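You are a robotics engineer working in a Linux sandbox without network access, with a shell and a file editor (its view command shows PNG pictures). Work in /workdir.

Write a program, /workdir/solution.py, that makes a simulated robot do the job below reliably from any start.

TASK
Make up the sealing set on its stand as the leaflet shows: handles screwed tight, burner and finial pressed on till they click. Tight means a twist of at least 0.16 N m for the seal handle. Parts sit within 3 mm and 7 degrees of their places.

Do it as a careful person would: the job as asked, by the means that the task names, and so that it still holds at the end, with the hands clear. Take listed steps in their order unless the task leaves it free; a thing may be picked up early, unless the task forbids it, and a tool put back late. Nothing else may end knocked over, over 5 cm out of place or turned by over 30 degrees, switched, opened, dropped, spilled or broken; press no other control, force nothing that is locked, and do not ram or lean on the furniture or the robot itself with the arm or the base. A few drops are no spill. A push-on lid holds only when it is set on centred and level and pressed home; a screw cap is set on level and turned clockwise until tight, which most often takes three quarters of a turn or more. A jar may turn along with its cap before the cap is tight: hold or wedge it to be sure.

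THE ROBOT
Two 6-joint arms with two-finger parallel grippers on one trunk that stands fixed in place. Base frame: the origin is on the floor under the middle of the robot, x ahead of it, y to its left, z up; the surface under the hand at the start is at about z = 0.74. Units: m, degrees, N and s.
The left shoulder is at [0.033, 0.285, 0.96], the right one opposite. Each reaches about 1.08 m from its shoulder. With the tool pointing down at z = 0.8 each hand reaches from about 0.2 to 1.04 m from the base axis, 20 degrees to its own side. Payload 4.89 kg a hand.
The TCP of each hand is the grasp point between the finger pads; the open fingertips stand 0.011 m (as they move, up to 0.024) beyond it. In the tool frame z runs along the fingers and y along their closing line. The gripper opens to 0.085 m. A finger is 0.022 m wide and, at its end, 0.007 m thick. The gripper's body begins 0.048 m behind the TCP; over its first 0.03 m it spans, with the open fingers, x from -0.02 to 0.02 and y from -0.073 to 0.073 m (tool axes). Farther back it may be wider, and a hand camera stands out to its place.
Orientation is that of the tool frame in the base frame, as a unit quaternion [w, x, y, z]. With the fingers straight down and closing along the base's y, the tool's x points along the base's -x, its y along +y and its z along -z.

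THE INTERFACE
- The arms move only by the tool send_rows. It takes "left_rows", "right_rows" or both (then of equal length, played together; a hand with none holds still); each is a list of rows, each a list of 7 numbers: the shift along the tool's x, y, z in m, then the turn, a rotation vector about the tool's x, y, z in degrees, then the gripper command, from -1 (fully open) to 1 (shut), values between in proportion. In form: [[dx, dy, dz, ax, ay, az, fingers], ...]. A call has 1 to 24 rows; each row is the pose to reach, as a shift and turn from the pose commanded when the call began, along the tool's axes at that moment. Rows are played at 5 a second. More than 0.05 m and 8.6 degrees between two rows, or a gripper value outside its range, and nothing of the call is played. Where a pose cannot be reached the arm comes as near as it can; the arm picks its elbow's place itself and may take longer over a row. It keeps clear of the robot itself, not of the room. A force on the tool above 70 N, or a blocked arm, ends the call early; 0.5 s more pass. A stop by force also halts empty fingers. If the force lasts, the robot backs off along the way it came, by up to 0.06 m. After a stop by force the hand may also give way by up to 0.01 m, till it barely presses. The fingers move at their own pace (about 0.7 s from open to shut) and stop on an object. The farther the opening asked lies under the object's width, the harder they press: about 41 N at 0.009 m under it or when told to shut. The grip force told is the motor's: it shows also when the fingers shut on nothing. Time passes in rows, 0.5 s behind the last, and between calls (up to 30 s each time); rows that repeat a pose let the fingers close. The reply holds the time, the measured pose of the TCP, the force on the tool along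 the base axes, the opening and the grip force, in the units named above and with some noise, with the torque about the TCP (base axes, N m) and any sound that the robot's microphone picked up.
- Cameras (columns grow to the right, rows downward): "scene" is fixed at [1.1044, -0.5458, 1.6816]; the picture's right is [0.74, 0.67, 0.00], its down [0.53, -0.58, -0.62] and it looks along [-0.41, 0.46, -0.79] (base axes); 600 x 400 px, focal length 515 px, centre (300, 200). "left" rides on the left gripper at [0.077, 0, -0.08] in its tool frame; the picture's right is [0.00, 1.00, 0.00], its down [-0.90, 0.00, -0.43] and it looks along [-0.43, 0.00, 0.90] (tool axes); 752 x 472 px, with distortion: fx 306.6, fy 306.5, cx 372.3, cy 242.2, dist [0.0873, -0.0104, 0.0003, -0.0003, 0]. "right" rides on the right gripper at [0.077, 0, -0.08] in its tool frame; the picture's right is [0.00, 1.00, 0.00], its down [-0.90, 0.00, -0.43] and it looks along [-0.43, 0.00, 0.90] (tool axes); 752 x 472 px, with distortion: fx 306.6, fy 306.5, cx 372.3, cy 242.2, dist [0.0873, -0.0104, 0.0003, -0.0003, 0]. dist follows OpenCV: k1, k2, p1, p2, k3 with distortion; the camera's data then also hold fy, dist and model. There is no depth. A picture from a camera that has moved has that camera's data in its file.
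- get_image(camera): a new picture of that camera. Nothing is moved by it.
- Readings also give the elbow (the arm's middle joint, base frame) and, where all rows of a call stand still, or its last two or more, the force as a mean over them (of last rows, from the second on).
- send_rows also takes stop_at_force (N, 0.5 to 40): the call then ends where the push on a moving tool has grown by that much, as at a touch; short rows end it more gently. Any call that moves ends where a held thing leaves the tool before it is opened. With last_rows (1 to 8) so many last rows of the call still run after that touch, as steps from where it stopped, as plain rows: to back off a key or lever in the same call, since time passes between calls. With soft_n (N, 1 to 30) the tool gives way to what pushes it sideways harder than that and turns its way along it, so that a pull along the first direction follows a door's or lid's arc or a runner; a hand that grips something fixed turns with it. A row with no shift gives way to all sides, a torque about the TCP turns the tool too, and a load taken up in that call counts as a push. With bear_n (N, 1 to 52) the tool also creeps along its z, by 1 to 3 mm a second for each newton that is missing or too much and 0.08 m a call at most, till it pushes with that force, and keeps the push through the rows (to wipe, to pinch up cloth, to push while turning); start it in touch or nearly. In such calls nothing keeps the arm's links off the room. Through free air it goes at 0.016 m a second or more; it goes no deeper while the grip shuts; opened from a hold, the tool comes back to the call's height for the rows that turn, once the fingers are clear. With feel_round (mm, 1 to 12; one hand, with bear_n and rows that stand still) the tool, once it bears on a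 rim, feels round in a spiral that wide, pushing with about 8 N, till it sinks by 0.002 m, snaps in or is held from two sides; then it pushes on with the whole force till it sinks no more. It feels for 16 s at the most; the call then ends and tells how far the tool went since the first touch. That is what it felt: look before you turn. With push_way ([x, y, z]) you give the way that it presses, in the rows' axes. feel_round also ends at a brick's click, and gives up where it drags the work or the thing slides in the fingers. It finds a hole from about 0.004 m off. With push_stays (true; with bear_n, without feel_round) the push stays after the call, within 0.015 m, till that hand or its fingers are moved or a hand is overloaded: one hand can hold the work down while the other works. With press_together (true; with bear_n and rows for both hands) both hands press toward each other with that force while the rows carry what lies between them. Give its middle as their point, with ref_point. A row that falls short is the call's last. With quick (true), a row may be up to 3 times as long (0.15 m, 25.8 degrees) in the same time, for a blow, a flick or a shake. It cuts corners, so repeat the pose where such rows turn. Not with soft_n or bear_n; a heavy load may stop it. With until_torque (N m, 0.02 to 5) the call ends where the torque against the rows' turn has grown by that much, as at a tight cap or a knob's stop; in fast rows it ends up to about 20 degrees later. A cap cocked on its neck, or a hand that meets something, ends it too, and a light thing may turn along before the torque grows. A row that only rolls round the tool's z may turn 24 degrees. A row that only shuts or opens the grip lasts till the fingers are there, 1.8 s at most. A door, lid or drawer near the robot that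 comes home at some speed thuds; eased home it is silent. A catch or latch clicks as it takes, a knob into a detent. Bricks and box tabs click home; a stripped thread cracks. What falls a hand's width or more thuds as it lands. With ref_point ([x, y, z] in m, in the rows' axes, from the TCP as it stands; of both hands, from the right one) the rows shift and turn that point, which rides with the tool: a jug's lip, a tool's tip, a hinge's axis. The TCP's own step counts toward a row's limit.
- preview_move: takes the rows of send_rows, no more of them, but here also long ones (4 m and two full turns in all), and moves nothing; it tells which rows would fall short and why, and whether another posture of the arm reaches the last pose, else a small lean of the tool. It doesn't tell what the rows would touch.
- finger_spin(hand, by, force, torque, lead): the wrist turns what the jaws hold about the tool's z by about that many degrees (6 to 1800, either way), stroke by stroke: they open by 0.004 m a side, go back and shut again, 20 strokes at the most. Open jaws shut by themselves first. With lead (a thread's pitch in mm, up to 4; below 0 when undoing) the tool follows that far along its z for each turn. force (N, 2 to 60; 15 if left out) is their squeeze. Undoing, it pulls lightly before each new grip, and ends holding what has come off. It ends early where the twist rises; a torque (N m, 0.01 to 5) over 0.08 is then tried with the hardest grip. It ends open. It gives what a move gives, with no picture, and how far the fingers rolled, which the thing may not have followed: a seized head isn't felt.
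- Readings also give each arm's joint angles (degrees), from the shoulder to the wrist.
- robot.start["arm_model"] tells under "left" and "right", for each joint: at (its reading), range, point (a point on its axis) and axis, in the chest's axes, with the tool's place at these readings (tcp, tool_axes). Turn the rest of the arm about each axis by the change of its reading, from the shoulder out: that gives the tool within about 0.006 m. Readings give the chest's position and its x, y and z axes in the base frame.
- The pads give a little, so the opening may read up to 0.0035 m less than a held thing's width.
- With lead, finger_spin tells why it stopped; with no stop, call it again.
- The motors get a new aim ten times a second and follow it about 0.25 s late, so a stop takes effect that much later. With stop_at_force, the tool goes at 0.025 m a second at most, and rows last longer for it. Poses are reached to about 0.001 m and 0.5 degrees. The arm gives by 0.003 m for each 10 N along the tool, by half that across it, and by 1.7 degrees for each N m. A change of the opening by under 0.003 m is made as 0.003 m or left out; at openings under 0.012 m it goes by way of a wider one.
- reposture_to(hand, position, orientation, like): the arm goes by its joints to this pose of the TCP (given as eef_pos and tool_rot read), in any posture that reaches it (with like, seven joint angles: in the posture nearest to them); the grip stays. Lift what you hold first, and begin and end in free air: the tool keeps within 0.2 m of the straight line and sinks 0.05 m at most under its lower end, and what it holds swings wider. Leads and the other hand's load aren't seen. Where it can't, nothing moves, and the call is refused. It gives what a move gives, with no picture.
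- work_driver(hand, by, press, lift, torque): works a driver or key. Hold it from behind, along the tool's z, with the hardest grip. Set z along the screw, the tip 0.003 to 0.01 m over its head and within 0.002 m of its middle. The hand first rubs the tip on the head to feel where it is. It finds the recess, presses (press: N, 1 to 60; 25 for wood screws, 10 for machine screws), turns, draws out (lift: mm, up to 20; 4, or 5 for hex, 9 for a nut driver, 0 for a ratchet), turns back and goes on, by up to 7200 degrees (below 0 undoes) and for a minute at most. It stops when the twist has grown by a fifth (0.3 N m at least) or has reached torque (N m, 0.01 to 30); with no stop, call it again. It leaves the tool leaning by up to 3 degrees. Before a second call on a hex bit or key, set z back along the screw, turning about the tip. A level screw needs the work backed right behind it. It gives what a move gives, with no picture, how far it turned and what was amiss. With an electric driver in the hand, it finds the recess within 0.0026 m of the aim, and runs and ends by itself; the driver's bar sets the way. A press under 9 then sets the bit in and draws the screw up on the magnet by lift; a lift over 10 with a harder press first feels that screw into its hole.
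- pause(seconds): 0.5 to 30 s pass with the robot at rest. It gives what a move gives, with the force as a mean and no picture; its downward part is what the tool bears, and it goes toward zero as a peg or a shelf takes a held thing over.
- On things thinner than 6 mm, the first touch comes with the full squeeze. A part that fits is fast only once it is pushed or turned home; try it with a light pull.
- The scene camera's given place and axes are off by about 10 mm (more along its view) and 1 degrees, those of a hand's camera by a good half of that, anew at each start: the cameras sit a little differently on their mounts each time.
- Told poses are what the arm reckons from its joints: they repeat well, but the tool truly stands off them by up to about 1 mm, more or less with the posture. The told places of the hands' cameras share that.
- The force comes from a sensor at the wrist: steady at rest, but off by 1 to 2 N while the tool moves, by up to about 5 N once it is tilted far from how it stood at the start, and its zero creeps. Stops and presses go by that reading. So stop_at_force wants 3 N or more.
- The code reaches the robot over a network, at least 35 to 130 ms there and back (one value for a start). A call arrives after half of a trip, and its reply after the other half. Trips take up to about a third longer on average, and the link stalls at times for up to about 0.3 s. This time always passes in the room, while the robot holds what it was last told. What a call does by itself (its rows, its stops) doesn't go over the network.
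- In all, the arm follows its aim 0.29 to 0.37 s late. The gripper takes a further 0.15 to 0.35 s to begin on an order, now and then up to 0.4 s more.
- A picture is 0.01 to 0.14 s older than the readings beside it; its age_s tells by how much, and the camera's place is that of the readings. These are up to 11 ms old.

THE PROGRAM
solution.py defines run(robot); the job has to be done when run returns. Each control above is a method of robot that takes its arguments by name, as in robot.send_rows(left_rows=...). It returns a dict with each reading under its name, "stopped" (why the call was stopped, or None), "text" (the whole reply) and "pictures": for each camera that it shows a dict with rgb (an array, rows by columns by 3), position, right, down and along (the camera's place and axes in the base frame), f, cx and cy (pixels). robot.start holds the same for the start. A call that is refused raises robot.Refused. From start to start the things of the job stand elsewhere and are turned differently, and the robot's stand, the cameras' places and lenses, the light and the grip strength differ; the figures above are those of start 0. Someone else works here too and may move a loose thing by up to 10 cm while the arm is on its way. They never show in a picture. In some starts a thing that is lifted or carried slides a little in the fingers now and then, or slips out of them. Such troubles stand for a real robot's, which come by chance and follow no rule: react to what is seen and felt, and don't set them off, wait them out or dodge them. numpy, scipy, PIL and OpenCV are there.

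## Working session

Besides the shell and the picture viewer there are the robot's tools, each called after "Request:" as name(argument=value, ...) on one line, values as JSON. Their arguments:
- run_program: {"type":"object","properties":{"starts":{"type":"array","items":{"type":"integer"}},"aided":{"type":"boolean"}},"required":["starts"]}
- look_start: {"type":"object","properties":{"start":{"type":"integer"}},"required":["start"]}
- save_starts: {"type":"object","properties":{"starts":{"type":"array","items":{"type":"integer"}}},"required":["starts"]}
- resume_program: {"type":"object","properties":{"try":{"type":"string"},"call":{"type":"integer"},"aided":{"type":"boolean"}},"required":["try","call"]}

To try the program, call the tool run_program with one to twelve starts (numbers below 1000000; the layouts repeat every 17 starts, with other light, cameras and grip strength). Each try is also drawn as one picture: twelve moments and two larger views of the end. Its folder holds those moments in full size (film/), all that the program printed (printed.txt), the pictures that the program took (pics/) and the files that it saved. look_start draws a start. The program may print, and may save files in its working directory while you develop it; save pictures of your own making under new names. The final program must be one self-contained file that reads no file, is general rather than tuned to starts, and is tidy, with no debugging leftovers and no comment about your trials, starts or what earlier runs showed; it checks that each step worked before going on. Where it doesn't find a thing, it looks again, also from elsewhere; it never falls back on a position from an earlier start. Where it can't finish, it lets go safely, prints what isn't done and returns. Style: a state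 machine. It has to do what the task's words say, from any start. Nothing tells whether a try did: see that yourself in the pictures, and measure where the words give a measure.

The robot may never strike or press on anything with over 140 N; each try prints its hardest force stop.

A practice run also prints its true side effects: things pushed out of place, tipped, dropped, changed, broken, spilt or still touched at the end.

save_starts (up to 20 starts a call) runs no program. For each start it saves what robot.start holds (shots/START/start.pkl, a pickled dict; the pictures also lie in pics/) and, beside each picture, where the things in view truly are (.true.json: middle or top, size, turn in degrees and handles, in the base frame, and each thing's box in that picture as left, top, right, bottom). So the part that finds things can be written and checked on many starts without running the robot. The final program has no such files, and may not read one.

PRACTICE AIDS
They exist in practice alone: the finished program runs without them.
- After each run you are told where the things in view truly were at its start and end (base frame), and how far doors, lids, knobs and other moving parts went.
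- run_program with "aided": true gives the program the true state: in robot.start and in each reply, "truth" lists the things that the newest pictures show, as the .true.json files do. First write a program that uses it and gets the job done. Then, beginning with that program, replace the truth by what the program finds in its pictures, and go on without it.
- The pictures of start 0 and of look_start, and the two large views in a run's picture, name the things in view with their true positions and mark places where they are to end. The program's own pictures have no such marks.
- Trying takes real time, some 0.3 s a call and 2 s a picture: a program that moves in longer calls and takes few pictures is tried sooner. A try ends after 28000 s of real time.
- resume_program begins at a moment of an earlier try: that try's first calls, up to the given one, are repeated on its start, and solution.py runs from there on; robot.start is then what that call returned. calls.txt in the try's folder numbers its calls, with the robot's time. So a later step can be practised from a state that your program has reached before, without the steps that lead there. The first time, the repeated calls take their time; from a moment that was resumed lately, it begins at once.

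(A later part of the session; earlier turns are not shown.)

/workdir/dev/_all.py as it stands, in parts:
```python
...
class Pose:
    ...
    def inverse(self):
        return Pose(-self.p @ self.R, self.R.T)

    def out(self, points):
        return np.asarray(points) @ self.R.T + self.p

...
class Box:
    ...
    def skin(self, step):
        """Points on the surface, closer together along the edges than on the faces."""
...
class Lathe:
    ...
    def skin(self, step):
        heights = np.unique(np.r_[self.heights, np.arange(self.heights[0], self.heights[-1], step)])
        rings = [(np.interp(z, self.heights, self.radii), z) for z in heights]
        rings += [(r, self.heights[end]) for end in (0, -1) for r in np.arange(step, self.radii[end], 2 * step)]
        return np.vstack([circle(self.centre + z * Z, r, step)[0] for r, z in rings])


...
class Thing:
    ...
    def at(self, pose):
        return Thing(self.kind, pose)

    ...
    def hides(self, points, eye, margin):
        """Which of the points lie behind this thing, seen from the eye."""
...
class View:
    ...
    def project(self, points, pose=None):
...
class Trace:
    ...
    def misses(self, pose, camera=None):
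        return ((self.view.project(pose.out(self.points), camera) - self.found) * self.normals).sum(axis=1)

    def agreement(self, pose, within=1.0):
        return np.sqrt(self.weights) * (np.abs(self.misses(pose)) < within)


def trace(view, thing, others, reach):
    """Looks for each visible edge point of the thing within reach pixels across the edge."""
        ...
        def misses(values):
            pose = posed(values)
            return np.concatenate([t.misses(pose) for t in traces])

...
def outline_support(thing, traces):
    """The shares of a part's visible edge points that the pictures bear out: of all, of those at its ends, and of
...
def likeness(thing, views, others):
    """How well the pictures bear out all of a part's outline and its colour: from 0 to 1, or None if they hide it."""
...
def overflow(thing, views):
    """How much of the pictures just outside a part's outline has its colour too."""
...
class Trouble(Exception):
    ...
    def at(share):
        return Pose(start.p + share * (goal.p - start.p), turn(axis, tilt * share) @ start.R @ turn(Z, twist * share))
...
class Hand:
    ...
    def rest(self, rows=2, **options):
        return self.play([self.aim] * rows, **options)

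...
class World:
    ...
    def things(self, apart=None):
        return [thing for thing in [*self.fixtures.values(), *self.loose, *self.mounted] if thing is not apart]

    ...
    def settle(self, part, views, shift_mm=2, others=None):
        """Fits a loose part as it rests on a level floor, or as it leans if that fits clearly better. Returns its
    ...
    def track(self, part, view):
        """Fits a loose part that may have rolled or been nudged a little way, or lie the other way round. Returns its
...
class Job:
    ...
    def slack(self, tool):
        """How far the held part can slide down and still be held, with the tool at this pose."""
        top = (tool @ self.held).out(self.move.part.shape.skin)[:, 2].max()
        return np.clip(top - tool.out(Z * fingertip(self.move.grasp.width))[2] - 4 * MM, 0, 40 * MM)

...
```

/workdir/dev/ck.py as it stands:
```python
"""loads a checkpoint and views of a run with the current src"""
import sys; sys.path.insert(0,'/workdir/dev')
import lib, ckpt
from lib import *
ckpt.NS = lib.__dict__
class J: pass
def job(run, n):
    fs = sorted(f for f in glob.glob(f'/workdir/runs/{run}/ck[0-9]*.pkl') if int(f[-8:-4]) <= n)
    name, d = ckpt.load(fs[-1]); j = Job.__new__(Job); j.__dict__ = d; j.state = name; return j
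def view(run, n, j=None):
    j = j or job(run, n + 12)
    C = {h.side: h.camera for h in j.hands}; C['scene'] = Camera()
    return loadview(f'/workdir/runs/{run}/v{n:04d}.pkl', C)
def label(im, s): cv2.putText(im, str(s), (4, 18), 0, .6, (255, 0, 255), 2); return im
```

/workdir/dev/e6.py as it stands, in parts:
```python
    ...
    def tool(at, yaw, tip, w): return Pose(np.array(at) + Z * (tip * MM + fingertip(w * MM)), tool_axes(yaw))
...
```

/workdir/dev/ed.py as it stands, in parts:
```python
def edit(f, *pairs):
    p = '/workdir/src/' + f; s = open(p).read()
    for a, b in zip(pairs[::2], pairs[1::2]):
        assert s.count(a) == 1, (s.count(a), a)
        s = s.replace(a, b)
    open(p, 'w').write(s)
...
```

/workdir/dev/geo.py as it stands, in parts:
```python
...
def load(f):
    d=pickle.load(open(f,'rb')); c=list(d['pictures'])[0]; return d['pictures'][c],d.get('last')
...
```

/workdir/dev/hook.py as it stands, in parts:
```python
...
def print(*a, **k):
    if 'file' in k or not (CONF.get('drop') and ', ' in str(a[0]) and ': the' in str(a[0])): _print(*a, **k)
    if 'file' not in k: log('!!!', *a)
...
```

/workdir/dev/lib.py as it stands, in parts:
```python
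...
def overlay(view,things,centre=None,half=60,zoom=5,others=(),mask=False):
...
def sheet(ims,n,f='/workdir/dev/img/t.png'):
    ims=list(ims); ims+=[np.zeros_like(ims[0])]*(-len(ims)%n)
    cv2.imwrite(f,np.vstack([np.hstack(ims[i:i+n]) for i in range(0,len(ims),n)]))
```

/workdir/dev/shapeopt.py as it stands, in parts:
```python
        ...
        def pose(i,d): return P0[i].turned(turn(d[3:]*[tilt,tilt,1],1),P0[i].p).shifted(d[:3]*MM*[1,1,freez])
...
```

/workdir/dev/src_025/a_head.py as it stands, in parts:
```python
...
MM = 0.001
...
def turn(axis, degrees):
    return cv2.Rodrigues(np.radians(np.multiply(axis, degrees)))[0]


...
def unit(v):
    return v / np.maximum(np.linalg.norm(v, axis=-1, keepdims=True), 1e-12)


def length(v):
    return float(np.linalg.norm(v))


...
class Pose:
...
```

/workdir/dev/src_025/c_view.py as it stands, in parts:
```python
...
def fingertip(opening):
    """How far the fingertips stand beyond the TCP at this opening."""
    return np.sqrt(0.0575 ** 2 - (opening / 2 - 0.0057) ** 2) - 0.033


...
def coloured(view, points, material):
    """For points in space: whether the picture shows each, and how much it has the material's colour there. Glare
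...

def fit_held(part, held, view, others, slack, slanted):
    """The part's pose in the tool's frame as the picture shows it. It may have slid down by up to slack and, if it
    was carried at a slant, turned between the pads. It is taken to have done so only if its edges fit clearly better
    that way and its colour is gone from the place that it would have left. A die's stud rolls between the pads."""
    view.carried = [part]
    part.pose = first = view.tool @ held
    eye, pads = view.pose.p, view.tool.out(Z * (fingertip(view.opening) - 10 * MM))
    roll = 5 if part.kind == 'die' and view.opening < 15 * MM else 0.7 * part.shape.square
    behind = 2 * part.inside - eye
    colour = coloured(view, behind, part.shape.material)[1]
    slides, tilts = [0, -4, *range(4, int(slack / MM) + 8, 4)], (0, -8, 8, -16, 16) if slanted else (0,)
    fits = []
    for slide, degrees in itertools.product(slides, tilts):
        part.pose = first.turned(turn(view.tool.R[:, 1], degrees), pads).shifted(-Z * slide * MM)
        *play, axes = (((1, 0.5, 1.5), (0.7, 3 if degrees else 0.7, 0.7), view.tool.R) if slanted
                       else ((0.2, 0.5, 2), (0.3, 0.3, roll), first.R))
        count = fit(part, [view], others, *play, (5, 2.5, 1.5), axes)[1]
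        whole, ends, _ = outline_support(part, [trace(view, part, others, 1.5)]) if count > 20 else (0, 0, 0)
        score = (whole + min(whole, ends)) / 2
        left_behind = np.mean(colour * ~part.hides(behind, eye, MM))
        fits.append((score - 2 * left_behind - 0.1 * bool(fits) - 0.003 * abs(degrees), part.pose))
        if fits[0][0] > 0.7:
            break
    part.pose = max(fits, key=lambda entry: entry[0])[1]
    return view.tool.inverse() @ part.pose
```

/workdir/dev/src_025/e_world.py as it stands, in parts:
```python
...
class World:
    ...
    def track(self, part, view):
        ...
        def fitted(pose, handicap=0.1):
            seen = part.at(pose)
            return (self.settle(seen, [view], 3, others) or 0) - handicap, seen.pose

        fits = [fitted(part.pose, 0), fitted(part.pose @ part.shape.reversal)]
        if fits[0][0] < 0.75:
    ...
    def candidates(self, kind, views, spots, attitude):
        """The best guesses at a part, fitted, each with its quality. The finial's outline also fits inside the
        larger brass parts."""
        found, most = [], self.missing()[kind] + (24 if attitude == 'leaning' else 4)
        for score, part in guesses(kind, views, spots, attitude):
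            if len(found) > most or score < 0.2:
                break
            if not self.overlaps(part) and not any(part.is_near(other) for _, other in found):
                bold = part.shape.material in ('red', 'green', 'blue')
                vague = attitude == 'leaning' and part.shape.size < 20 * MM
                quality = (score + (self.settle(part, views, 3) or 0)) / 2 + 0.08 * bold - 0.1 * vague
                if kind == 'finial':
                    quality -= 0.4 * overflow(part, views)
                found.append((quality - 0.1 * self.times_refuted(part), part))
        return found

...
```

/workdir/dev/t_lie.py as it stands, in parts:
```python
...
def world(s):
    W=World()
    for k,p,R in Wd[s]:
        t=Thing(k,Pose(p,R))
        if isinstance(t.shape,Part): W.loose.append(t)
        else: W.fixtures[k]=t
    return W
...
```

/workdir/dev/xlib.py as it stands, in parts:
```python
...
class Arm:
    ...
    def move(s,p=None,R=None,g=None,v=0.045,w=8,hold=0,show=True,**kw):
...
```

View /workdir/dev/img/t.png

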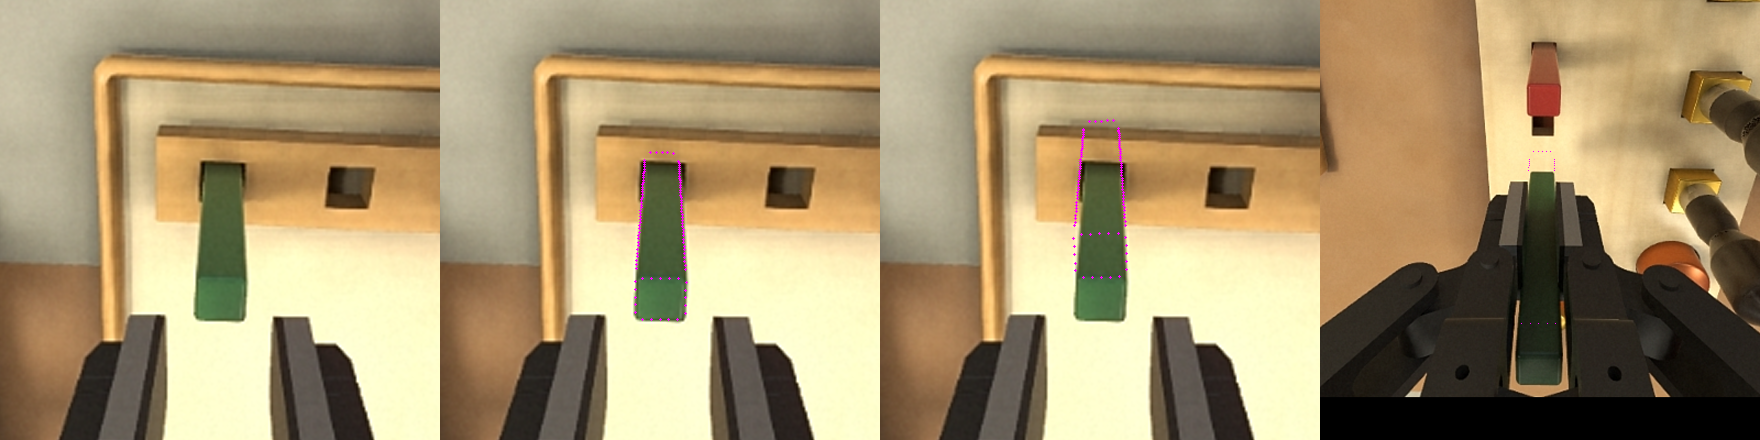

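```bash
cd /workdir/dev && sed -n '150,249p' ../src/c_view.py && cat b.sh && cat t_all.py
```

```text
        image = self.rgb if image is None else image
        flat = pixels.reshape(-1, 2)
        padded = np.zeros((len(flat) // 1024 + 1, 1024, 2), np.float32)
        padded.reshape(-1, 2)[:len(flat)] = flat
        values = cv2.remap(image, padded, None, method).reshape(-1, *image.shape[2:])
        return values[:len(flat)].reshape(pixels.shape[:-1] + image.shape[2:])

    def shows(self, pixels):
        return self.sample(pixels, self.free, cv2.INTER_NEAREST) > 0

    def visible(self, thing, points, others):
        """Which of a thing's points neither the fingers, the thing itself nor other things hide."""
        pixels = self.project(points)
        if thing in self.carried:
            seen = ((pixels > 4) & (pixels < np.subtract(self.image.shape[1::-1], 5))).all(axis=1)
        else:
            seen = self.shows(pixels)
        eye = self.pose.p
        seen &= ~thing.hides(points, eye, -0.45 * MM)
        for other in self.before(thing, others):
            seen &= ~other.hides(points + unit(eye - points) * 2 * MM, eye, 0.8 * MM)
        return seen

    def before(self, thing, others):
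        """The things that may stand between the camera and a thing."""
        eye, way = self.pose.p, thing.middle - self.pose.p
        return [other for other in [*others, *self.carried] if other is not thing
                and length(other.middle - eye - way * np.clip((other.middle - eye) @ way / (way @ way), 0, 1))
                < other.shape.size + thing.shape.size]


@dataclass
class Trace:
    """Edge points of a model and where a picture shows them, along their normals."""
    view: View
    points: np.ndarray
    normals: np.ndarray
    found: np.ndarray
    weights: np.ndarray

    def misses(self, pose, camera=None):
        return ((self.view.project(pose.out(self.points), camera) - self.found) * self.normals).sum(axis=1)

    def agreement(self, pose, within=1.0):
        return np.sqrt(self.weights) * (np.abs(self.misses(pose)) < within)


def trace(view, thing, others, reach):
    """Looks for each visible edge point of the thing within reach pixels across the edge."""
    points, tangents, is_rim = thing.edges(view.pose.p)
    seen = view.visible(thing, points, others)
    points, tangents, is_rim = points[seen], tangents[seen], is_rim[seen]
    pixels = view.project(points)
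    along = view.project(points + 0.1 * MM * tangents) - pixels
    normals = unit(along)[:, ::-1] * [-1, 1]
    offsets = np.arange(-reach - 1.5, reach + 1.6, 0.5)
    across = pixels[:, None] + offsets[:, None] * normals[:, None]
    strips = [view.sample(across + side * unit(along)[:, None], method=cv2.INTER_CUBIC) for side in (-1, 0, 1)]
    profile = sum(strips) / 3
    change = (profile[:, 2:] - profile[:, :-2]) * 100 / (view.sample(across[:, 1:-1], view.level)[..., None] + 40)
    slope = np.where(is_rim[:, None], change.mean(axis=2), np.sqrt((change ** 2).mean(axis=2)))
    before, here, after = slope[:, :-2], slope[:, 1:-1], slope[:, 2:]
    offsets = offsets[2:-2]
    peaks = np.where((here >= before) & (here > after), np.maximum(here, 0), 0)
    best = np.argmax(np.sqrt(peaks) * np.exp(-0.5 * (offsets / reach) ** 2), axis=1)
    before, here, after, peak = (values[np.arange(len(best)), best] for values in (before, here, after, peaks))
    shift = offsets[best] + np.clip(0.25 * (before - after) / np.minimum(before - 2 * here + after, -1e-6), -0.3, 0.3)
    weights = np.clip((peak - 1.2) / 3, 0, 1)
    return Trace(view, thing.pose.into(points), normals, pixels + shift[:, None] * normals, weights)


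def support(traces, pose, within=1.0):
    """The share of the visible edge points that the pictures bear out, and their number."""
    agree = np.concatenate([t.agreement(pose, within) for t in traces])
    return float(agree.sum() / max(len(agree), 1)), len(agree)


def fit(thing, views, others, shift_mm, turn_degrees, reaches=(6, 3, 1.5), axes=np.eye(3)):
    """Moves the thing onto its edges in the pictures and returns their support. shift_mm and turn_degrees tell how
    uncertain its pose is along and about each of the axes."""
    first, pivot = thing.pose, thing.middle
    scales = np.r_[np.multiply(shift_mm, MM), turn_degrees]
    free = np.flatnonzero(scales)
    change = np.zeros(6)

    def posed(values):
        amounts = values * scales
        return first.turned(turn(axes @ amounts[3:], 1), pivot).shifted(axes @ amounts[:3])

    for reach in reaches:
        traces = [trace(view, thing, others, reach) for view in views]
        traces = [t for t in traces if len(t.points)]
        if not traces:
            return 0.0, 0

        def misses(values):
            pose = posed(values)
            return np.concatenate([t.misses(pose) for t in traces])

        now = misses(change)
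#!/bin/bash
cd /workdir/dev; python lib.py; rm -f /tmp/bench_$1_*; for k in 0 1; do python t_all.py $1 $k 2 & done; wait; python t_rep.py $1
"""t_all.py TAG part nparts : track, fit_held, fit_seated on recorded runs -> /tmp/bench_TAG_part.pkl"""
from ck import *
import re
R=[]
for d in sorted(glob.glob('/workdir/runs/02[1-9]_*'))[int(sys.argv[2])::int(sys.argv[3])]:
    run=os.path.basename(d)
    if not os.path.exists(d+'/log.txt'): continue
    L=open(d+'/log.txt').read()
    for m in re.finditer(r'plan_step.*pick \[([^]]*)\].*\n== APPROACH \[([^]]*)\] after call (\d+)\n(?:#\d+ t=.*\n)*#(\d+) picture.*\n(?:   .*\n)*(.*)\n((?:#.*\n)*)(.*)',L):
        pick,name,n0,n=np.array(m[1].split(),float)*MM,m[2],int(m[3]),int(m[4])
        if 'a' not in os.environ.get('WHAT','ahs'): break
        if os.environ.get('BOX') and not ('die' in name or 'baton' in name): continue
        j=job(run,n0); w=j.world; v=view(run,n,j)
        c=[p for p in w.loose if p.kind.split()[-1] in name]
        if not c: continue
        p=min(c,key=lambda p:length(p.pose.p-pick))
        if length(p.pose.p-pick)>.002: continue
        a=p.middle; b=w.track(p,v); R.append(('a',run,n,p.kind.split()[-1],b,v.tool.R.T@(p.middle-a)*1000,'!!!' in m[5]+m[7]))
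    for m in re.finditer(r'== GRASP.*\n(?:#.*\n)*== CARRY \[([^]]*)\] after call (\d+)\n(?:#\d+ t=.*\n)*#(\d+) picture.*\n(?:   .*\n)*== (?:INSERT|SET_DOWN).*\n((?:[# ].*\n)*)(.*)',L):
        name,n0,n=m[1],int(m[2]),int(m[3])
        if 'h' not in os.environ.get('WHAT','ahs'): break
        if os.environ.get('BOX') and not ('die' in name or 'baton' in name): continue
        lo=re.findall(r'short (\S+) slid (\S+)',m[4])
        if not lo: continue
        j=job(run,n0); v=view(run,n,j); p=j.move.part; mv=j.move; o=j.world.things(p)
        na=int(re.findall(r'#(\d+) picture',L[:m.start()])[-1]); old=p.pose; a=p.middle; p.pose=mv.pick; j.world.track(p,view(run,na,j))
        j.held=j.held.shifted((p.middle-a)@(old@mv.grasp.tool).R*[1,0,1])
        sl=min(mv.pick.R[2,2],mv.goal.R[2,2])<.999
        h=fit_held(p,j.held,v,o,j.slack(mv.goal@j.held.inverse()),sl)
        slid=((mv.goal@h.inverse()).p[2]-(mv.goal@j.held.inverse()).p[2])*1000
        R.append(('h',run,n,p.kind.split()[-1],slid,float(lo[-1][0])+float(lo[-1][1]),sl,'!!!' in m[5],np.array(outline_support(p,[trace(v,p,o,1.5)]))))
    for m in re.finditer(r'== CHECK \[([^]]*)\] after call (\d+)\n#(\d+) picture.*\n(?:[# ].*\n)*(.*)',L):
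        name,n0,n=m[1],int(m[2]),int(m[3])
        if 's' not in os.environ.get('WHAT','ahs'): break
        if os.environ.get('BOX') and not ('die' in name or 'baton' in name): continue
        j=job(run,n0); v=view(run,n,j); p=j.step.part
        if p is None: continue
        q=p.at(p.pose); like=j.world.fit_seated(q,[v],apart=p)
        R.append(('s',run,n,p.kind.split()[-1],like or 0,j.world.stand.pose.into(q.pose.p)*1000-[*j.step.place,j.step.home],'!!!' in m[4]))
pickle.dump(R,open(f'/tmp/bench_{sys.argv[1]}_{sys.argv[2]}.pkl','wb'))
```

```bash
cd /workdir/dev && sed -n '125,170p' ../src/a_head.py && cat > t_tmp.py <<'EOF'
from ck import *
np.set_printoptions(precision=2,suppress=True,linewidth=200)
run='026_start1613'
j=job(run,507); j2=job(run,509); v=view(run,509,j2)
p=[t for t in j.world.loose if t.kind=='green baton'][0]; p2=j2.move.part
o=j.world.things(p)
print(j.world.settle(p,[v],3))
for q in (p,p2):
    t=trace(v,q,o,1.5); print(outline_support(q,[t]), likeness(q,[v],o))
    along = unit(t.view.project(q.middle + MM * q.axis) - t.view.project(q.middle)); e=np.abs(t.normals@along)>.7
    print(np.c_[t.points[e]*1000,t.misses(q.pose)[e],t.weights[e],t.agreement(q.pose)[e]])
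EOF
python t_tmp.py
```

```text
    def contains(self, points, margin):
        return ((points > self.low - margin) & (points < self.high + margin)).all(axis=-1)

    def edges(self, eye, step):
        seen = [eye < self.low, eye > self.high]
        found = []
        for along, i, j in itertools.product(range(3), (0, 1), (0, 1)):
            u, v = (along + 1) % 3, (along + 2) % 3
            if seen[i][u] or seen[j][v]:
                a, b = self.low.copy(), self.high.copy()
                a[u] = b[u] = (self.low, self.high)[i][u]
                a[v] = b[v] = (self.low, self.high)[j][v]
                corner = np.eye(3)[u] * (2 * i - 1) + np.eye(3)[v] * (2 * j - 1)
                normal = unit(corner if seen[i][u] and seen[j][v] else cross(b - a, eye - a))
                inset = self.rounded * (normal * np.sign(normal @ corner) - corner)
                found.append(line(a + inset, b + inset, step, 0.06))
        return found

    def skin(self, step):
        """Points on the surface, closer together along the edges than on the faces."""
        found = []
        for gap, faces in ((step, 2), (3 * step, 1)):
            grid = [np.linspace(a, b, int(np.ceil((b - a) / gap)) + 1) for a, b in zip(self.low, self.high)]
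            points = np.stack(np.meshgrid(*grid), axis=-1).reshape(-1, 3)
            found.append(points[((points == self.low) | (points == self.high)).sum(axis=1) >= faces])
        return np.vstack(found)


class Lathe:
    def __init__(self, *profile, at=(0, 0)):
        """A solid of revolution from (radius, height) pairs in mm, bottom to top."""
        self.radii, self.heights = np.array(profile, float).T * MM
        self.centre = np.array([*at, 0.0]) * MM
        self.outline = np.c_[np.r_[0, self.radii, 0], np.r_[self.heights[0], self.heights, self.heights[-1]]]
        self.normals = unit(np.diff(self.outline, axis=0)[:, ::-1] * [1, -1])
        reach = self.radii.max()
        self.low = self.centre + [-reach, -reach, self.heights[0]]
        self.high = self.centre + [reach, reach, self.heights[-1]]

    def distance(self, points):
        local = points - self.centre
        section = np.stack([np.hypot(local[..., 0], local[..., 1]), local[..., 2]], axis=-1)[..., None, :]
        start, side = self.outline[:-1], np.diff(self.outline, axis=0)
        share = np.clip(((section - start) * side).sum(axis=-1) / (side ** 2).sum(axis=-1), 0, 1)
        gap = np.linalg.norm(section - start - share[..., None] * side, axis=-1).min(axis=-1)
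        return np.where(self.contains(points, 0), -gap, gap)
0.5648148059844971
(np.float32(0.8888889), np.float64(0.5648148059844971), np.float64(0.8888888981031335)) 0.5648148059844971
[[-5.4  -4.05 89.65 -0.09  1.    1.  ]
 [-5.4  -2.02 89.65 -0.1   1.    1.  ]
 [-5.4  -0.   89.65 -0.06  1.    1.  ]
 [-5.4   2.02 89.65  0.02  1.    1.  ]
 [-5.4   4.05 89.65 -0.27  1.    1.  ]
 [ 5.56 -4.05 89.44 -1.47  1.    0.  ]
 [ 5.56 -2.02 89.44 -1.46  1.    0.  ]
 [ 5.56  0.   89.44 -1.41  1.    0.  ]
 [ 5.56  2.02 89.44 -1.4   1.    0.  ]
 [ 5.56  4.05 89.44 -1.43  1.    0.  ]]
(np.float32(0.67014223), np.float64(0.6984614203957951), np.float64(0.6701422555106027)) 0.6701422333717346
[[-5.71 -4.05  0.88  1.18  1.    0.  ]
 [-5.71 -2.02  0.88  1.19  1.    0.  ]
 [-5.71  0.    0.88  0.81  1.    1.  ]
 [-5.71  2.02  0.88  0.22  1.    1.  ]
 [-5.71  4.05  0.88  0.04  1.    1.  ]
 [-5.4  -4.05 89.65 -0.8   0.65  0.81]
 [-5.4  -2.02 89.65 -0.69  0.05  0.22]
 [-5.4   0.   89.65 -0.51  0.2   0.45]
 [-5.4   2.02 89.65  0.11  0.26  0.51]
 [-5.4   4.05 89.65 -0.95  0.3   0.55]
 [ 5.6  -4.05 89.38  0.37  1.    1.  ]
 [ 5.6  -2.02 89.38  0.2   1.    1.  ]
 [ 5.6  -0.   89.38  0.05  1.    1.  ]
 [ 5.6   2.02 89.38 -0.01  1.    1.  ]
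 [ 5.6   4.05 89.38 -0.38  1.    1.  ]]
```

```bash
cd /workdir/dev && time WHAT=a ./b.sh A0 2>&1 | tail -40 | cut -c1-170; cat t_rep.py
```

```text
baton track 227 like [0.45 0.59 0.88] |dx| [ 0.45  1.3  13.32]
burner track 63 like [0.52 0.6  0.79] |dx| [0.27 0.81 1.85]
die track 185 like [0.47 0.71 0.88] |dx| [ 0.28  0.83 12.09]
ferrule track 165 like [0.81 0.85 0.93] |dx| [0.23 0.57 1.81]
finial track 57 like [0.59 0.71 0.78] |dx| [0.25 0.82 1.3 ]
handle track 267 like [0.5  0.61 0.86] |dx| [0.38 1.22 5.97]
lamp track 56 like [0.54 0.6  0.85] |dx| [0.35 1.19 2.22]
snuffer track 55 like [0.58 0.73 0.83] |dx| [0.23 0.81 1.21]
spool track 105 like [0.77 0.93 0.98] |dx| [0.26 0.78 5.  ]
import sys,glob,pickle,numpy as np
np.set_printoptions(precision=2,suppress=True)
R=sum([pickle.load(open(f,'rb')) for f in glob.glob(f'/tmp/bench_{sys.argv[1]}_*.pkl')],[])
for k in sorted({r[3] for r in R}):
    A=[r for r in R if r[0]=='a' and r[3]==k and not r[6]]; H=[r for r in R if r[0]=='h' and r[3]==k and not r[6]]; S=[r for r in R if r[0]=='s' and r[3]==k and not r[6]]
    if A: print(k,'track',len(A),'like',np.percentile([r[4] for r in A],[0,5,50]),'|dx|',np.percentile([abs(r[5][0]) for r in A],[50,90,100]))
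    if H:
        e=np.array([r[4]-r[5] for r in H]); m=np.median(e); print(k,'held',len(H),'bias %.1f'%m,'|err|',np.percentile(abs(e-m),[50,90]),'sup',np.median([r[8] for r in H],axis=0),[(r[1][:3]+r[1][9:],r[2],round(float(r[4]),1),round(r[5],1),'T'*r[7]) for r,x in zip(H,e) if abs(x-m)>1.8])
    if S: print(k,'seat',len(S),'like',np.percentile([r[4] for r in S],[0,5,50]),'dz',np.percentile([r[5][2] for r in S],[0,5,50,95,100]))
real	1m48.552s
user	3m28.076s
sys	0m4.921s
```

```bash
cd /workdir/dev && cat > e_tmp.py <<'EOF'
from ed import *
edit('c_view.py',
'''def fit_held(part, held, view, others, slack, slanted):''',
'''def left_behind(thing, former, view):
    """How much of a part's colour the picture still shows in the place that it would have left."""
    eye = view.pose.p
    behind = 2 * thing.at(former).inside - eye
    return np.mean(coloured(view, behind, thing.shape.material)[1] * ~thing.hides(behind, eye, MM))


def fit_held(part, held, view, others, slack, slanted):''',
'''    eye, pads = view.pose.p, view.tool.out(Z * (fingertip(view.opening) - 10 * MM))
''', '''    pads = view.tool.out(Z * (fingertip(view.opening) - 10 * MM))
''',
'''    behind = 2 * part.inside - eye
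    colour = coloured(view, behind, part.shape.material)[1]
''', '',
'''        score = (whole + min(whole, ends)) / 2
        left_behind = np.mean(colour * ~part.hides(behind, eye, MM))
        fits.append((score - 2 * left_behind - 0.1 * bool(fits) - 0.003 * abs(degrees), part.pose))
''',
'''        score = (whole + min(whole, ends)) / 2 - 2 * left_behind(part, first, view)
        fits.append((score - 0.1 * bool(fits) - 0.003 * abs(degrees), part.pose))
''')
edit('e_world.py',
'''            seen = part.at(pose)
            return (self.settle(seen, [view], 3, others) or 0) - handicap, seen.pose
''',
'''            seen = part.at(pose)
            like = (self.settle(seen, [view], 3, others) or 0) - handicap
            return like - left_behind(seen, part.pose, view), seen.pose
''')
EOF
python e_tmp.py && WHAT=a ./b.sh A1 2>&1 | tail -40 | cut -c1-170; cat > t_tmp.py <<'EOF'
import sys,glob,pickle,numpy as np
np.set_printoptions(precision=1,suppress=True)
L=lambda t:{(r[1],r[2]):r for f in glob.glob(f'/tmp/bench_{t}_*.pkl') for r in pickle.load(open(f,'rb'))}
A,B=L('A0'),L('A1')
for k in sorted(A):
    a,b=A[k],B[k]
    if np.linalg.norm(a[5])>2.8 or np.linalg.norm(a[5]-b[5])>.5 or abs(a[4]-b[4])>.05: print(k[0][:3]+k[0][9:],k[1],a[3],round(a[4],2),a[5][:2],'->',round(b[4],2),b[5][:2],'T'*a[6])
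EOF
python t_tmp.py
```

```text
baton track 227 like [0.45 0.59 0.88] |dx| [ 0.45  1.3  13.32]
burner track 63 like [0.52 0.6  0.79] |dx| [0.27 0.81 1.85]
die track 185 like [0.47 0.71 0.88] |dx| [ 0.28  0.83 12.09]
ferrule track 165 like [0.81 0.85 0.93] |dx| [0.23 0.57 1.81]
finial track 57 like [0.59 0.71 0.78] |dx| [0.25 0.82 1.3 ]
handle track 267 like [0.5  0.61 0.86] |dx| [0.38 1.22 5.97]
lamp track 56 like [0.54 0.6  0.85] |dx| [0.35 1.19 2.22]
snuffer track 55 like [0.58 0.73 0.83] |dx| [0.23 0.81 1.21]
spool track 105 like [0.77 0.93 0.98] |dx| [0.26 0.78 5.  ]
02130 396 baton 0.49 [ 9.3 -0.2] -> 0.49 [ 9.3 -0.2] 
02137 370 baton 0.8 [-3.5  0.3] -> 0.8 [-3.5  0.3] 
0221007 230 handle 0.9 [0.1 6.8] -> 0.89 [0.1 6.8] 
0221008 366 handle 1.0 [ 0.3 -3.4] -> 1.0 [ 0.3 -3.4] 
0221009 215 handle 0.88 [0.1 5.4] -> 0.88 [0.1 5.4] 
0231003 597 baton 0.58 [9.8 0.2] -> 0.58 [9.8 0.2] 
0231004 594 baton 0.59 [2.6 0.1] -> 0.59 [2.6 0.1] 
0231005 248 handle 0.8 [-3.   0.7] -> 0.8 [-3.   0.7] 
0231005 388 spool 0.77 [ 5.  -0.3] -> 0.77 [ 5.  -0.3] 
0231007 663 baton 0.9 [13.3 -0.8] -> 0.9 [13.3 -0.8] 
0231009 265 handle 0.9 [ 0.  -6.4] -> 0.9 [ 0.  -6.4] 
0231011 218 handle 0.98 [-0.4  3.7] -> 0.98 [-0.4  3.7] 
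0231012 248 handle 0.8 [-2.7  0. ] -> 0.8 [-2.7  0. ] 
0231014 344 handle 0.92 [-1.1 -3.9] -> 0.92 [-1.1 -3.9] 
0231014 666 baton 0.77 [-6.8 -1.7] -> 0.77 [-6.8 -1.7] T
0231014 669 baton 0.53 [ 6.3 -4.4] -> 0.53 [ 6.3 -4.4] T
0231014 676 baton 0.75 [4.3 3.4] -> 0.75 [4.3 3.4] T
0231014 683 baton 0.63 [11.3 -0.3] -> 0.63 [11.3 -0.3] T
0231014 691 baton 0.45 [ 6.1 -3.1] -> 0.45 [ 6.1 -3.1] T
0241499 395 baton 0.84 [ 1.8 -5.3] -> 0.84 [ 1.8 -5.3] 
0241499 464 baton 0.91 [ 1.2 -2.8] -> 0.91 [ 1.2 -2.8] 
0241502 215 handle 1.0 [-0.5 -3.6] -> 1.0 [-0.5 -3.6] 
0241504 43 die 0.93 [3.2 3.5] -> 0.93 [3.2 3.5] 
0241504 56 die 0.89 [0.2 3.6] -> 0.89 [0.2 3.6] 
0241504 74 die 0.91 [3.1 3.4] -> 0.91 [3.1 3.4] 
0241504 126 handle 0.78 [-5.9 -0.9] -> 0.78 [-5.9 -0.9] 
0241504 166 handle 0.5 [ 1.5 -5.6] -> 0.5 [ 1.5 -5.6] 
0241504 283 burner 0.79 [ 1.8 -2.4] -> 0.79 [ 1.8 -2.4] 
0241505 356 handle 0.93 [-1.5 -3.1] -> 0.93 [-1.5 -3.1] 
0251600 58 die 0.38 [7.8 5.9] -> 0.36 [ 7.  -1.6] T
0251600 419 die 0.39 [7.6 5.6] -> 0.39 [11.  -2.2] T
0251600 433 die 0.37 [5.1 6.5] -> 0.37 [5.1 6.5] T
0251601 58 die 0.52 [ 7.7 -0.8] -> 0.52 [ 7.7 -0.8] T
0251601 126 die 0.22 [6.  0.6] -> 0.22 [6.  0.6] T
0251602 91 die 0.5 [6.2 0.2] -> 0.5 [6.2 0.2] T
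0251602 137 die 0.21 [8.3 7.8] -> 0.21 [8.3 7.8] T
0251602 333 handle 0.11 [ 5.4 -8.1] -> 0.11 [ 5.4 -8.1] T
0251602 535 lamp 0.09 [-11.1   0.5] -> 0.09 [-11.1   0.5] T
0251602 573 burner 0.51 [11.2 -1.6] -> 0.44 [ 5.3 -0.2] T
0251602 587 burner 0.53 [2.1 8.4] -> 0.53 [2.1 8.4] T
0251602 601 burner 0.45 [2.6 4.7] -> 0.45 [2.6 4.7] T
0251604 84 die 0.37 [6.5 7.2] -> 0.35 [6.4 0.8] T
0251605 89 die 0.45 [ 7.6 -0.1] -> 0.45 [ 7.6 -0.1] T
0251606 57 die 0.55 [7.5 0.1] -> 0.55 [7.5 0.1] T
0251606 71 die 0.4 [7.6 7.4] -> 0.4 [7.6 7.4] T
0251606 108 die 0.39 [7.9 1. ] -> 0.39 [7.9 1. ] T
0251606 122 die 0.52 [ 6.2 -7.3] -> 0.52 [ 6.2 -7.3] T
0251606 136 die 0.48 [ 9.  -1.9] -> 0.48 [ 9.  -1.9] T
0251606 150 die 0.47 [ 6.6 -5.4] -> 0.47 [ 6.6 -5.4] T
0251606 164 die 0.52 [12.1  0.8] -> 0.52 [12.1  0.8] 
0251606 372 handle 0.93 [-0.5  2.9] -> 0.93 [-0.5  2.9] 
0251606 458 lamp 0.33 [9.7 2.5] -> 0.33 [9.7 2.5] T
0251607 254 handle 0.71 [-6.  -0.1] -> 0.71 [-6.  -0.1] 
0251607 321 burner 0.54 [6.7 0. ] -> 0.54 [6.7 0. ] T
0251607 335 burner 0.59 [ 6.6 -6.8] -> 0.59 [ 6.6 -6.8] T
0251607 349 burner 0.45 [10.   4.8] -> 0.45 [10.   4.8] T
0261608 267 handle 0.9 [-0.3  5.5] -> 0.9 [-0.3  5.5] 
0261609 281 handle 0.63 [4.2 0.5] -> 0.63 [4.2 0.5] 
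0261609 293 handle 0.94 [ 2.7 -2.6] -> 0.94 [ 2.7 -2.6] 
0261613 509 baton 0.58 [11.2 -0.1] -> 0.58 [11.2 -0.1] 
```

```bash
cd /workdir/dev && grep -n "inside" ../src/a_head.py | grep -v dark_; sed -n '/def hides/,/^$/p' ../src/a_head.py; cat > t_tmp.py <<'EOF'
from ck import *
np.set_printoptions(precision=2,suppress=True,linewidth=200)
ims=[]
for run,n in (('021_start30',396),('021_start37',370),('023_start1003',597),('023_start1004',594),('023_start1007',663),('026_start1613',509)):
    j=job(run,n-2); j2=job(run,n); v=view(run,n,j2); w=j.world
    p=min([t for t in w.loose if t.kind==j2.move.part.kind],key=lambda t:length(t.middle-j2.move.part.middle))
    old=p.pose; q=p.at(old); l0=w.settle(q,[v],3,w.things(p)); l=w.track(p,v)
    eye=v.pose.p
    def lb(t):
        b=2*t.at(old).skin-eye; c=coloured(v,b,t.shape.material)[1]; return np.mean(c*~t.hides(b,eye,MM))
    t=trace(v,q,w.things(p),1.5); along = unit(t.view.project(q.middle + MM * q.axis) - t.view.project(q.middle)); e=np.abs(t.normals@along)>.7
    print(run,np.array([l0,l,lb(q),lb(p),overflow(q,[v]),overflow(p,[v])]),np.array(outline_support(q,[t])),t.misses(q.pose)[e][::2],t.weights[e][::2])
    ims+=[overlay(v,[q],p.middle,75,2),overlay(v,[p],p.middle,75,2)]
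sheet(ims[::2]+ims[1::2],6)
EOF
python t_tmp.py
```

```text
273:    def inside(self):
    def hides(self, points, eye, margin):
        """Which of the points lie behind this thing, seen from the eye."""
        hidden = np.zeros(len(points), bool)
        start = self.pose.into(points)
        sight = unit(self.pose.into(eye) - start) + 1e-12
        for piece in self.shape.pieces:
            a, b = (piece.low - margin - start) / sight, (piece.high + margin - start) / sight
            enter, leave = np.maximum(np.minimum(a, b).max(axis=1), 0), np.maximum(a, b).min(axis=1)
            hit = leave > enter
            if isinstance(piece, Lathe) and hit.any():
                way = enter[hit, None] + (leave - enter)[hit, None] * np.linspace(0, 1, 30)
                hit[hit] = piece.contains(start[hit, None] + way[..., None] * sight[hit, None], margin).any(axis=1)
            hidden |= hit
        return hidden
021_start30 [0.4  0.49 0.   0.04 0.   0.  ] [0.89 0.4  0.89] [-1.3  -0.63 -0.28  1.7  -2.07] [1. 1. 1. 0. 1.]
021_start37 [0.56 0.8  0.   0.   0.   0.  ] [0.88 0.56 0.88] [ 1.88  2.09  1.64 -0.3  -0.25] [1. 1. 1. 1. 1.]
023_start1003 [0.56 0.58 0.   0.04 0.   0.02] [0.88 0.56 0.88] [-1.46 -1.39 -1.47 -0.11  0.  ] [1. 1. 1. 1. 1.]
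023_start1004 [0.51 0.59 0.   0.   0.   0.  ] [0.87 0.51 0.87] [-0.1  -0.01  0.03 -0.98 -1.12  1.22  1.8   1.05] [1. 1. 1. 1. 1. 1. 1. 1.]
023_start1007 [0.37 0.9  0.   0.   0.   0.  ] [0.69 0.37 0.69] [-0.98 -0.09  1.51  0.69 -0.01  0.63 -1.65  0.99] [1.   0.99 0.23 0.33 0.14 0.   0.   0.  ]
026_start1613 [0.56 0.58 0.   0.1  0.   0.  ] [0.89 0.56 0.89] [-0.09 -0.06 -0.27 -1.46 -1.4 ] [1. 1. 1. 1. 1.]
```

View /workdir/dev/img/t.png

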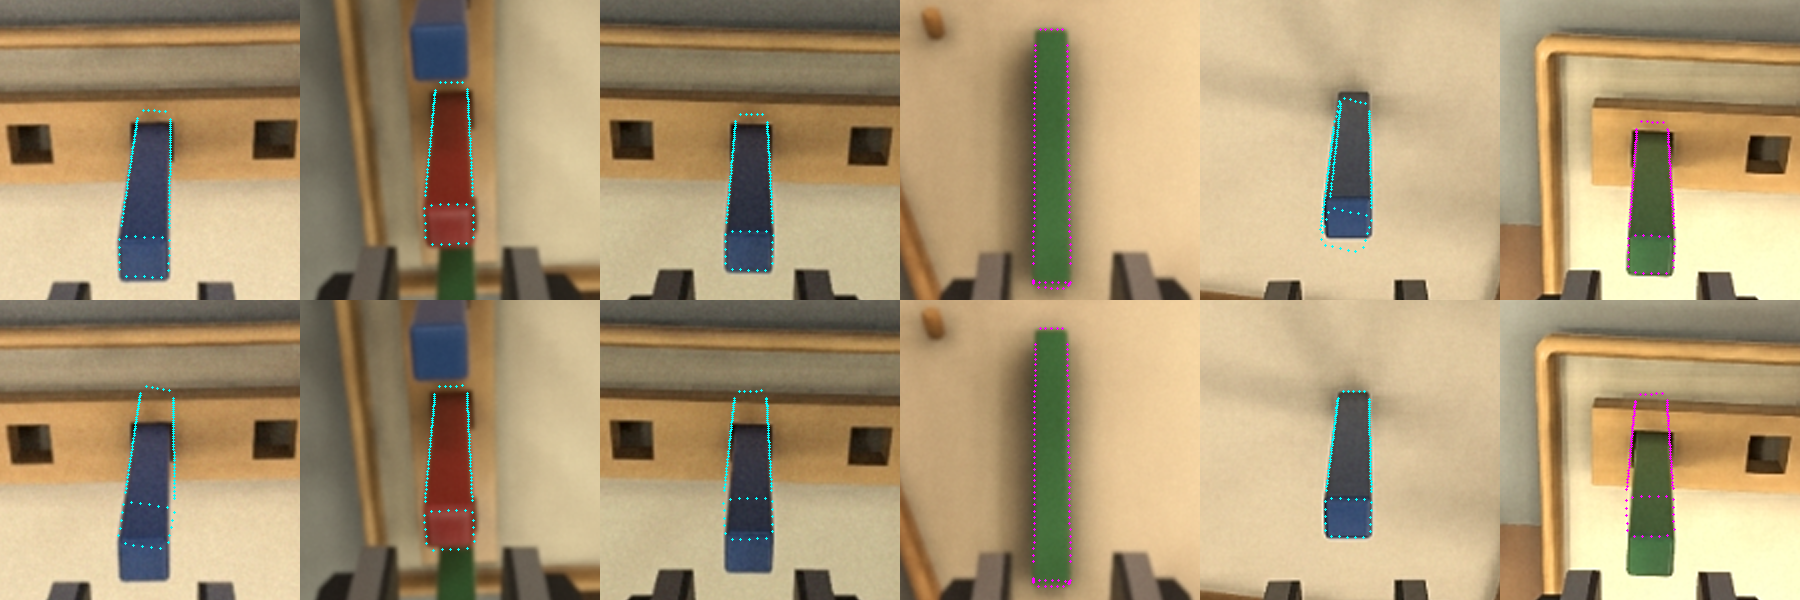

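```bash
cd /workdir/dev && cat > e_tmp.py <<'EOF'
from ed import *
edit('c_view.py',
'''    """How much of a part's colour the picture still shows in the place that it would have left."""
    eye = view.pose.p
    behind = 2 * thing.at(former).inside - eye
''',
'''    """The share of a part's former points that it would have left, but where the picture still shows its colour."""
    eye = view.pose.p
    behind = 2 * former - eye
''',
'''    pads = view.tool.out(Z * (fingertip(view.opening) - 10 * MM))
''', '''    former, pads = part.inside, view.tool.out(Z * (fingertip(view.opening) - 10 * MM))
''',
'''left_behind(part, first, view)''', '''left_behind(part, former, view)''')
edit('e_world.py',
'''like - left_behind(seen, part.pose, view), seen.pose''', '''like - 4 * left_behind(seen, part.skin[::3], view), seen.pose''')
EOF
python e_tmp.py && WHAT=a ./b.sh A1 2>&1 | tail -40 | cut -c1-170; cat > t_tmp.py <<'EOF'
import sys,glob,pickle,numpy as np
np.set_printoptions(precision=1,suppress=True)
L=lambda t:{(r[1],r[2]):r for f in glob.glob(f'/tmp/bench_{t}_*.pkl') for r in pickle.load(open(f,'rb'))}
A,B=L('A0'),L('A1')
for k in sorted(A):
    a,b=A[k],B[k]
    if k[0][:3]=='025' and a[6]: continue
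    if np.linalg.norm(a[5]-b[5])>.5 or abs(a[4]-b[4])>.05: print(k[0][:3]+k[0][9:],k[1],a[3],round(a[4],2),a[5][:2],'->',round(b[4],2),b[5][:2],'T'*a[6])
EOF
python t_tmp.py
```

```text
baton track 227 like [0.45 0.59 0.88] |dx| [ 0.44  1.2  13.32]
burner track 63 like [0.52 0.6  0.79] |dx| [0.27 0.81 1.85]
die track 185 like [0.47 0.71 0.88] |dx| [ 0.28  0.83 12.09]
ferrule track 165 like [0.81 0.85 0.93] |dx| [0.23 0.57 1.81]
finial track 57 like [0.55 0.69 0.78] |dx| [0.25 0.82 1.3 ]
handle track 267 like [0.24 0.58 0.85] |dx| [0.38 1.22 5.97]
lamp track 56 like [0.54 0.6  0.85] |dx| [0.35 1.19 2.22]
snuffer track 55 like [0.58 0.66 0.82] |dx| [0.23 0.81 1.21]
spool track 105 like [0.77 0.93 0.98] |dx| [0.26 0.78 5.  ]
02130 396 baton 0.49 [ 9.3 -0.2] -> 0.47 [ 0.8 -0.9] 
02139 334 handle 0.85 [-1.9  0.5] -> 0.8 [-1.9  0.5] 
0221011 220 handle 0.74 [-1.4 -1.2] -> 0.48 [-1.4 -1.2] 
0221012 219 handle 0.85 [-1.9  0.2] -> 0.8 [-1.9  0.2] 
0221014 230 handle 0 [-1.7 -1. ] -> -0.1 [ 4.3 -0.1] T
0231003 597 baton 0.58 [9.8 0.2] -> 0.56 [1.  0.3] 
0231004 458 finial 0.72 [ 0.9 -0.8] -> 0.55 [ 0.9 -0.8] 
0231005 248 handle 0.8 [-3.   0.7] -> 0.66 [-3.   0.7] 
0231007 123 ferrule 0.98 [-0.8 -1. ] -> 0.83 [-0.8 -1. ] 
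0231009 253 handle 0.68 [-1.8 -0.6] -> 0.51 [-1.8 -0.6] 
0231011 218 handle 0.98 [-0.4  3.7] -> 0.24 [-0.4  3.7] 
0231012 248 handle 0.8 [-2.7  0. ] -> 0.7 [-2.7  0. ] 
0231012 260 handle 0.76 [ 1.9 -1.2] -> 0.67 [ 1.9 -1.2] 
0231014 344 handle 0.92 [-1.1 -3.9] -> 0.83 [-1.1 -3.9] 
0231014 524 snuffer 0.82 [ 1.  -0.7] -> 0.74 [ 1.  -0.7] 
0241504 87 ferrule 0.95 [ 0.3 -1.1] -> 0.84 [ 0.3 -1.1] 
0241504 206 handle 0.63 [-0.7 -0.6] -> 0.59 [0.5 0.5] 
0241505 254 handle 0.95 [-1.1  1. ] -> 0.9 [-1.1  1. ] 
0241505 356 handle 0.93 [-1.5 -3.1] -> 0.7 [-1.5 -3.1] 
0241508 468 handle 0.97 [-0.7  1. ] -> 0.89 [-0.7  1. ] 
0241511 313 snuffer 0.97 [-0.4  1.6] -> 0.67 [-0.4  1.6] 
0251605 258 handle 0.97 [ 1.  -0.1] -> 0.91 [ 1.  -0.1] 
0251606 360 handle 0.86 [-0.9 -1.1] -> 0.71 [-0.9 -1.1] 
0251606 372 handle 0.93 [-0.5  2.9] -> 0.3 [-0.5  2.9] 
0251607 254 handle 0.71 [-6.  -0.1] -> 0.54 [-6.  -0.1] 
0261609 281 handle 0.63 [4.2 0.5] -> 0.5 [4.2 0.5] 
0261611 340 snuffer 0.82 [-1. -1.] -> 0.63 [-1. -1.] 
0261612 398 snuffer 0.87 [1.2 0. ] -> 0.8 [1.2 0. ] 
0261613 389 snuffer 0.27 [0.1 2. ] -> 0.12 [0.1 2. ] T
0261613 509 baton 0.58 [11.2 -0.1] -> 0.56 [0.4 0.2] 
0261614 211 handle 0.98 [ 0.2 -1.4] -> 0.85 [ 0.2 -1.4] 
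```

```bash
cd /workdir/dev && sed -n '/^class Part/,/^class Thing/p' ../src/a_head.py
```

```text
class Part(Shape):
    """A loose part of the set, standing on z = 0. grips are the stretches of its axis where it can be held, as
    (from, to, width, cost); work is the fingertips' height and the width with which it is screwed or pressed on;
    tilts are the angles at which it can come to rest."""

    def __init__(self, material, *pieces, grips, work=None, tilts=(0, 90), square=False, reversible=False, **look):
        super().__init__(*pieces, **look)
        self.material, self.grips, self.work, self.tilts = material, grips, work, tilts
        self.square, self.reversible, self.reversal = square, reversible, Pose(Z * self.height, turn(X, 180))


def round_rim(x, y, z, radius, step=1.5, facing=1):
    points, tangents = circle(np.array([x, y, z]) * MM, radius * MM, step * MM)
    return points, facing * tangents, facing


def square_rim(x, y, z, half_x, half_y, step=2.0, dark_inside=True):
    corners = np.array([[x + i * half_x, y + j * half_y, z] for i, j in ((-1, -1), (1, -1), (1, 1), (-1, 1))]) * MM
    corners = corners if dark_inside else corners[::-1]
    sides = [line(a, b, step * MM, min(0.15, 2 * MM / length(b - a))) for a, b in zip(corners, np.roll(corners, -1, 0))]
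    return *(np.vstack(each) for each in zip(*sides)), 1


def bore(radius, z=0):
    """The rim of a bore in a part's underside (z = 0) or top."""
    return round_rim(0, 0, z, radius, 1, facing=1 if z else -1)


class Thing:
```

```bash
cd /workdir/dev && cat > e_tmp.py <<'EOF'
from ed import *
edit('a_head.py',
'''    tilts are the angles at which it can come to rest."""''',
'''    tilts are the angles at which it can come to rest. A bold colour isn't mistaken for a shadow or for the table."""''',
'''Pose(Z * self.height, turn(X, 180))
''', '''Pose(Z * self.height, turn(X, 180))
        self.bold = material in ('red', 'green', 'blue')
''')
edit('e_world.py',
'''like - 4 * left_behind(''', '''like - 4 * part.shape.bold * left_behind(''',
'''                bold = part.shape.material in ('red', 'green', 'blue')
''', '',
'''0.08 * bold -''', '''0.08 * part.shape.bold -''')
EOF
python e_tmp.py && ./b.sh A1 2>&1 | grep -v track | cut -c1-330; sed -i "s/    a,b=A\[k\],B\[k\]/    a,b=A[k],B[k]/" t_tmp.py; python t_tmp.py
```

```text
baton held 184 bias -0.4 |err| [0.41 1.33] sup [0.82 0.93 0.82] [('0221013', 423, 11.1, 1.8, ''), ('0231007', 519, 6.8, 0.2, ''), ('0261613', 515, -0.2, 13.9, 'T'), ('02137', 390, 3.4, 1.6, ''), ('0241499', 401, 0.2, 14.5, 'T'), ('0261614', 517, 1.0, 3.4, '')]
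baton seat 196 like [0.5  0.57 0.85] dz [-1.17 -0.44  0.77  1.79  2.29]
burner held 50 bias 0.7 |err| [0.41 1.15] sup [0.82 0.77 0.7 ] [('0261613', 370, -1.9, -0.4, '')]
burner seat 47 like [0.58 0.61 0.77] dz [-0.89  0.09  1.4   2.11  2.38]
die held 146 bias -0.4 |err| [0.36 1.08] sup [0.85 0.88 0.86] [('02139', 50, 0.7, -0.9, ''), ('0241505', 75, 0.1, 11.9, 'T'), ('0251606', 170, 4.7, 25.6, 'T')]
die seat 156 like [0.42 0.61 0.78] dz [-2.38 -0.68  0.53  1.37  1.85]
ferrule held 135 bias -0.2 |err| [0.23 0.72] sup [0.86 0.99 0.86] []
ferrule seat 156 like [0.77 0.82 0.92] dz [-1.36 -0.51  0.32  1.16  1.96]
finial held 40 bias 0.1 |err| [0.36 1.07] sup [0.83 0.8  0.79] [('0231011', 383, 7.1, 3.5, ''), ('0241506', 368, -0.5, 1.9, '')]
finial seat 47 like [0.03 0.06 0.35] dz [-1.67 -0.7   0.94  1.74  2.17]
handle held 152 bias -0.7 |err| [0.43 1.1 ] sup [0.88 0.9  0.85] [('02139', 130, 1.3, -0.5, ''), ('0241505', 278, 13.5, 18.0, 'T'), ('0241508', 178, 16.5, 10.9, 'T'), ('0241508', 237, -0.1, -44.4, ''), ('0241508', 493, -1.1, -45.6, ''), ('0251601', 353, -0.7, 18.1, ''), ('0241506', 237, 12.0, 9.2, ''), ('0251600', 325, -0.8, -45
handle seat 144 like [0.62 0.76 0.92] dz [-0.81 -0.35  0.87  1.69  2.16]
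lamp held 45 bias -0.5 |err| [0.3  0.86] sup [0.7  0.7  0.63] []
lamp seat 50 like [0.59 0.65 0.78] dz [-1.02 -0.72  0.94  1.62  2.01]
snuffer held 43 bias -0.3 |err| [0.28 0.82] sup [0.83 0.98 0.82] [('0231014', 468, -1.5, 1.5, '')]
snuffer seat 49 like [0.89 0.9  0.97] dz [-0.42 -0.01  0.74  1.81  2.  ]
spool held 84 bias -0.3 |err| [0.23 0.63] sup [0.83 0.95 0.83] []
spool seat 98 like [0.87 0.9  0.95] dz [-0.05  0.09  0.73  1.18  1.53]
02130 396 baton 0.49 [ 9.3 -0.2] -> 0.47 [ 0.8 -0.9] 
0231003 597 baton 0.58 [9.8 0.2] -> 0.56 [1.  0.3] 
0261613 509 baton 0.58 [11.2 -0.1] -> 0.56 [0.4 0.2] 
```

```bash
cd /workdir/dev && cat > t_tmp2.py <<'EOF'
from ck import *
np.set_printoptions(precision=2,suppress=True,linewidth=200)
ims=[]
for run,n in (('022_start1013',423),('023_start1007',519)):
    j=job(run,n-1); v=view(run,n,j); p=j.move.part; mv=j.move; o=j.world.things(p)
    v.carried=[p]; p.pose=v.tool@j.held; c=p.middle; ims.append(overlay(v,[p],c,130,1.75)); sk=p.skin[::3]; print(np.array(outline_support(p,[trace(v,p,o,1.5)])))
    h=fit_held(p,j.held,v,o,j.slack(mv.goal@j.held.inverse()),False); ims.append(overlay(v,[p],c,130,1.75))
    print((h.p-j.held.p)*1000,np.array(outline_support(p,[trace(v,p,o,1.5)])),left_behind(p,sk,v))
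sheet(ims,4)
EOF
python t_tmp2.py
```

```text
[0.62 0.15 0.62]
[-0.09 -0.   17.64] [0.82 0.44 0.82] 0.0
[0.71 0.73 0.71]
[ 0.09 -0.32 -0.41] [0.79 0.74 0.79] 0.0
```

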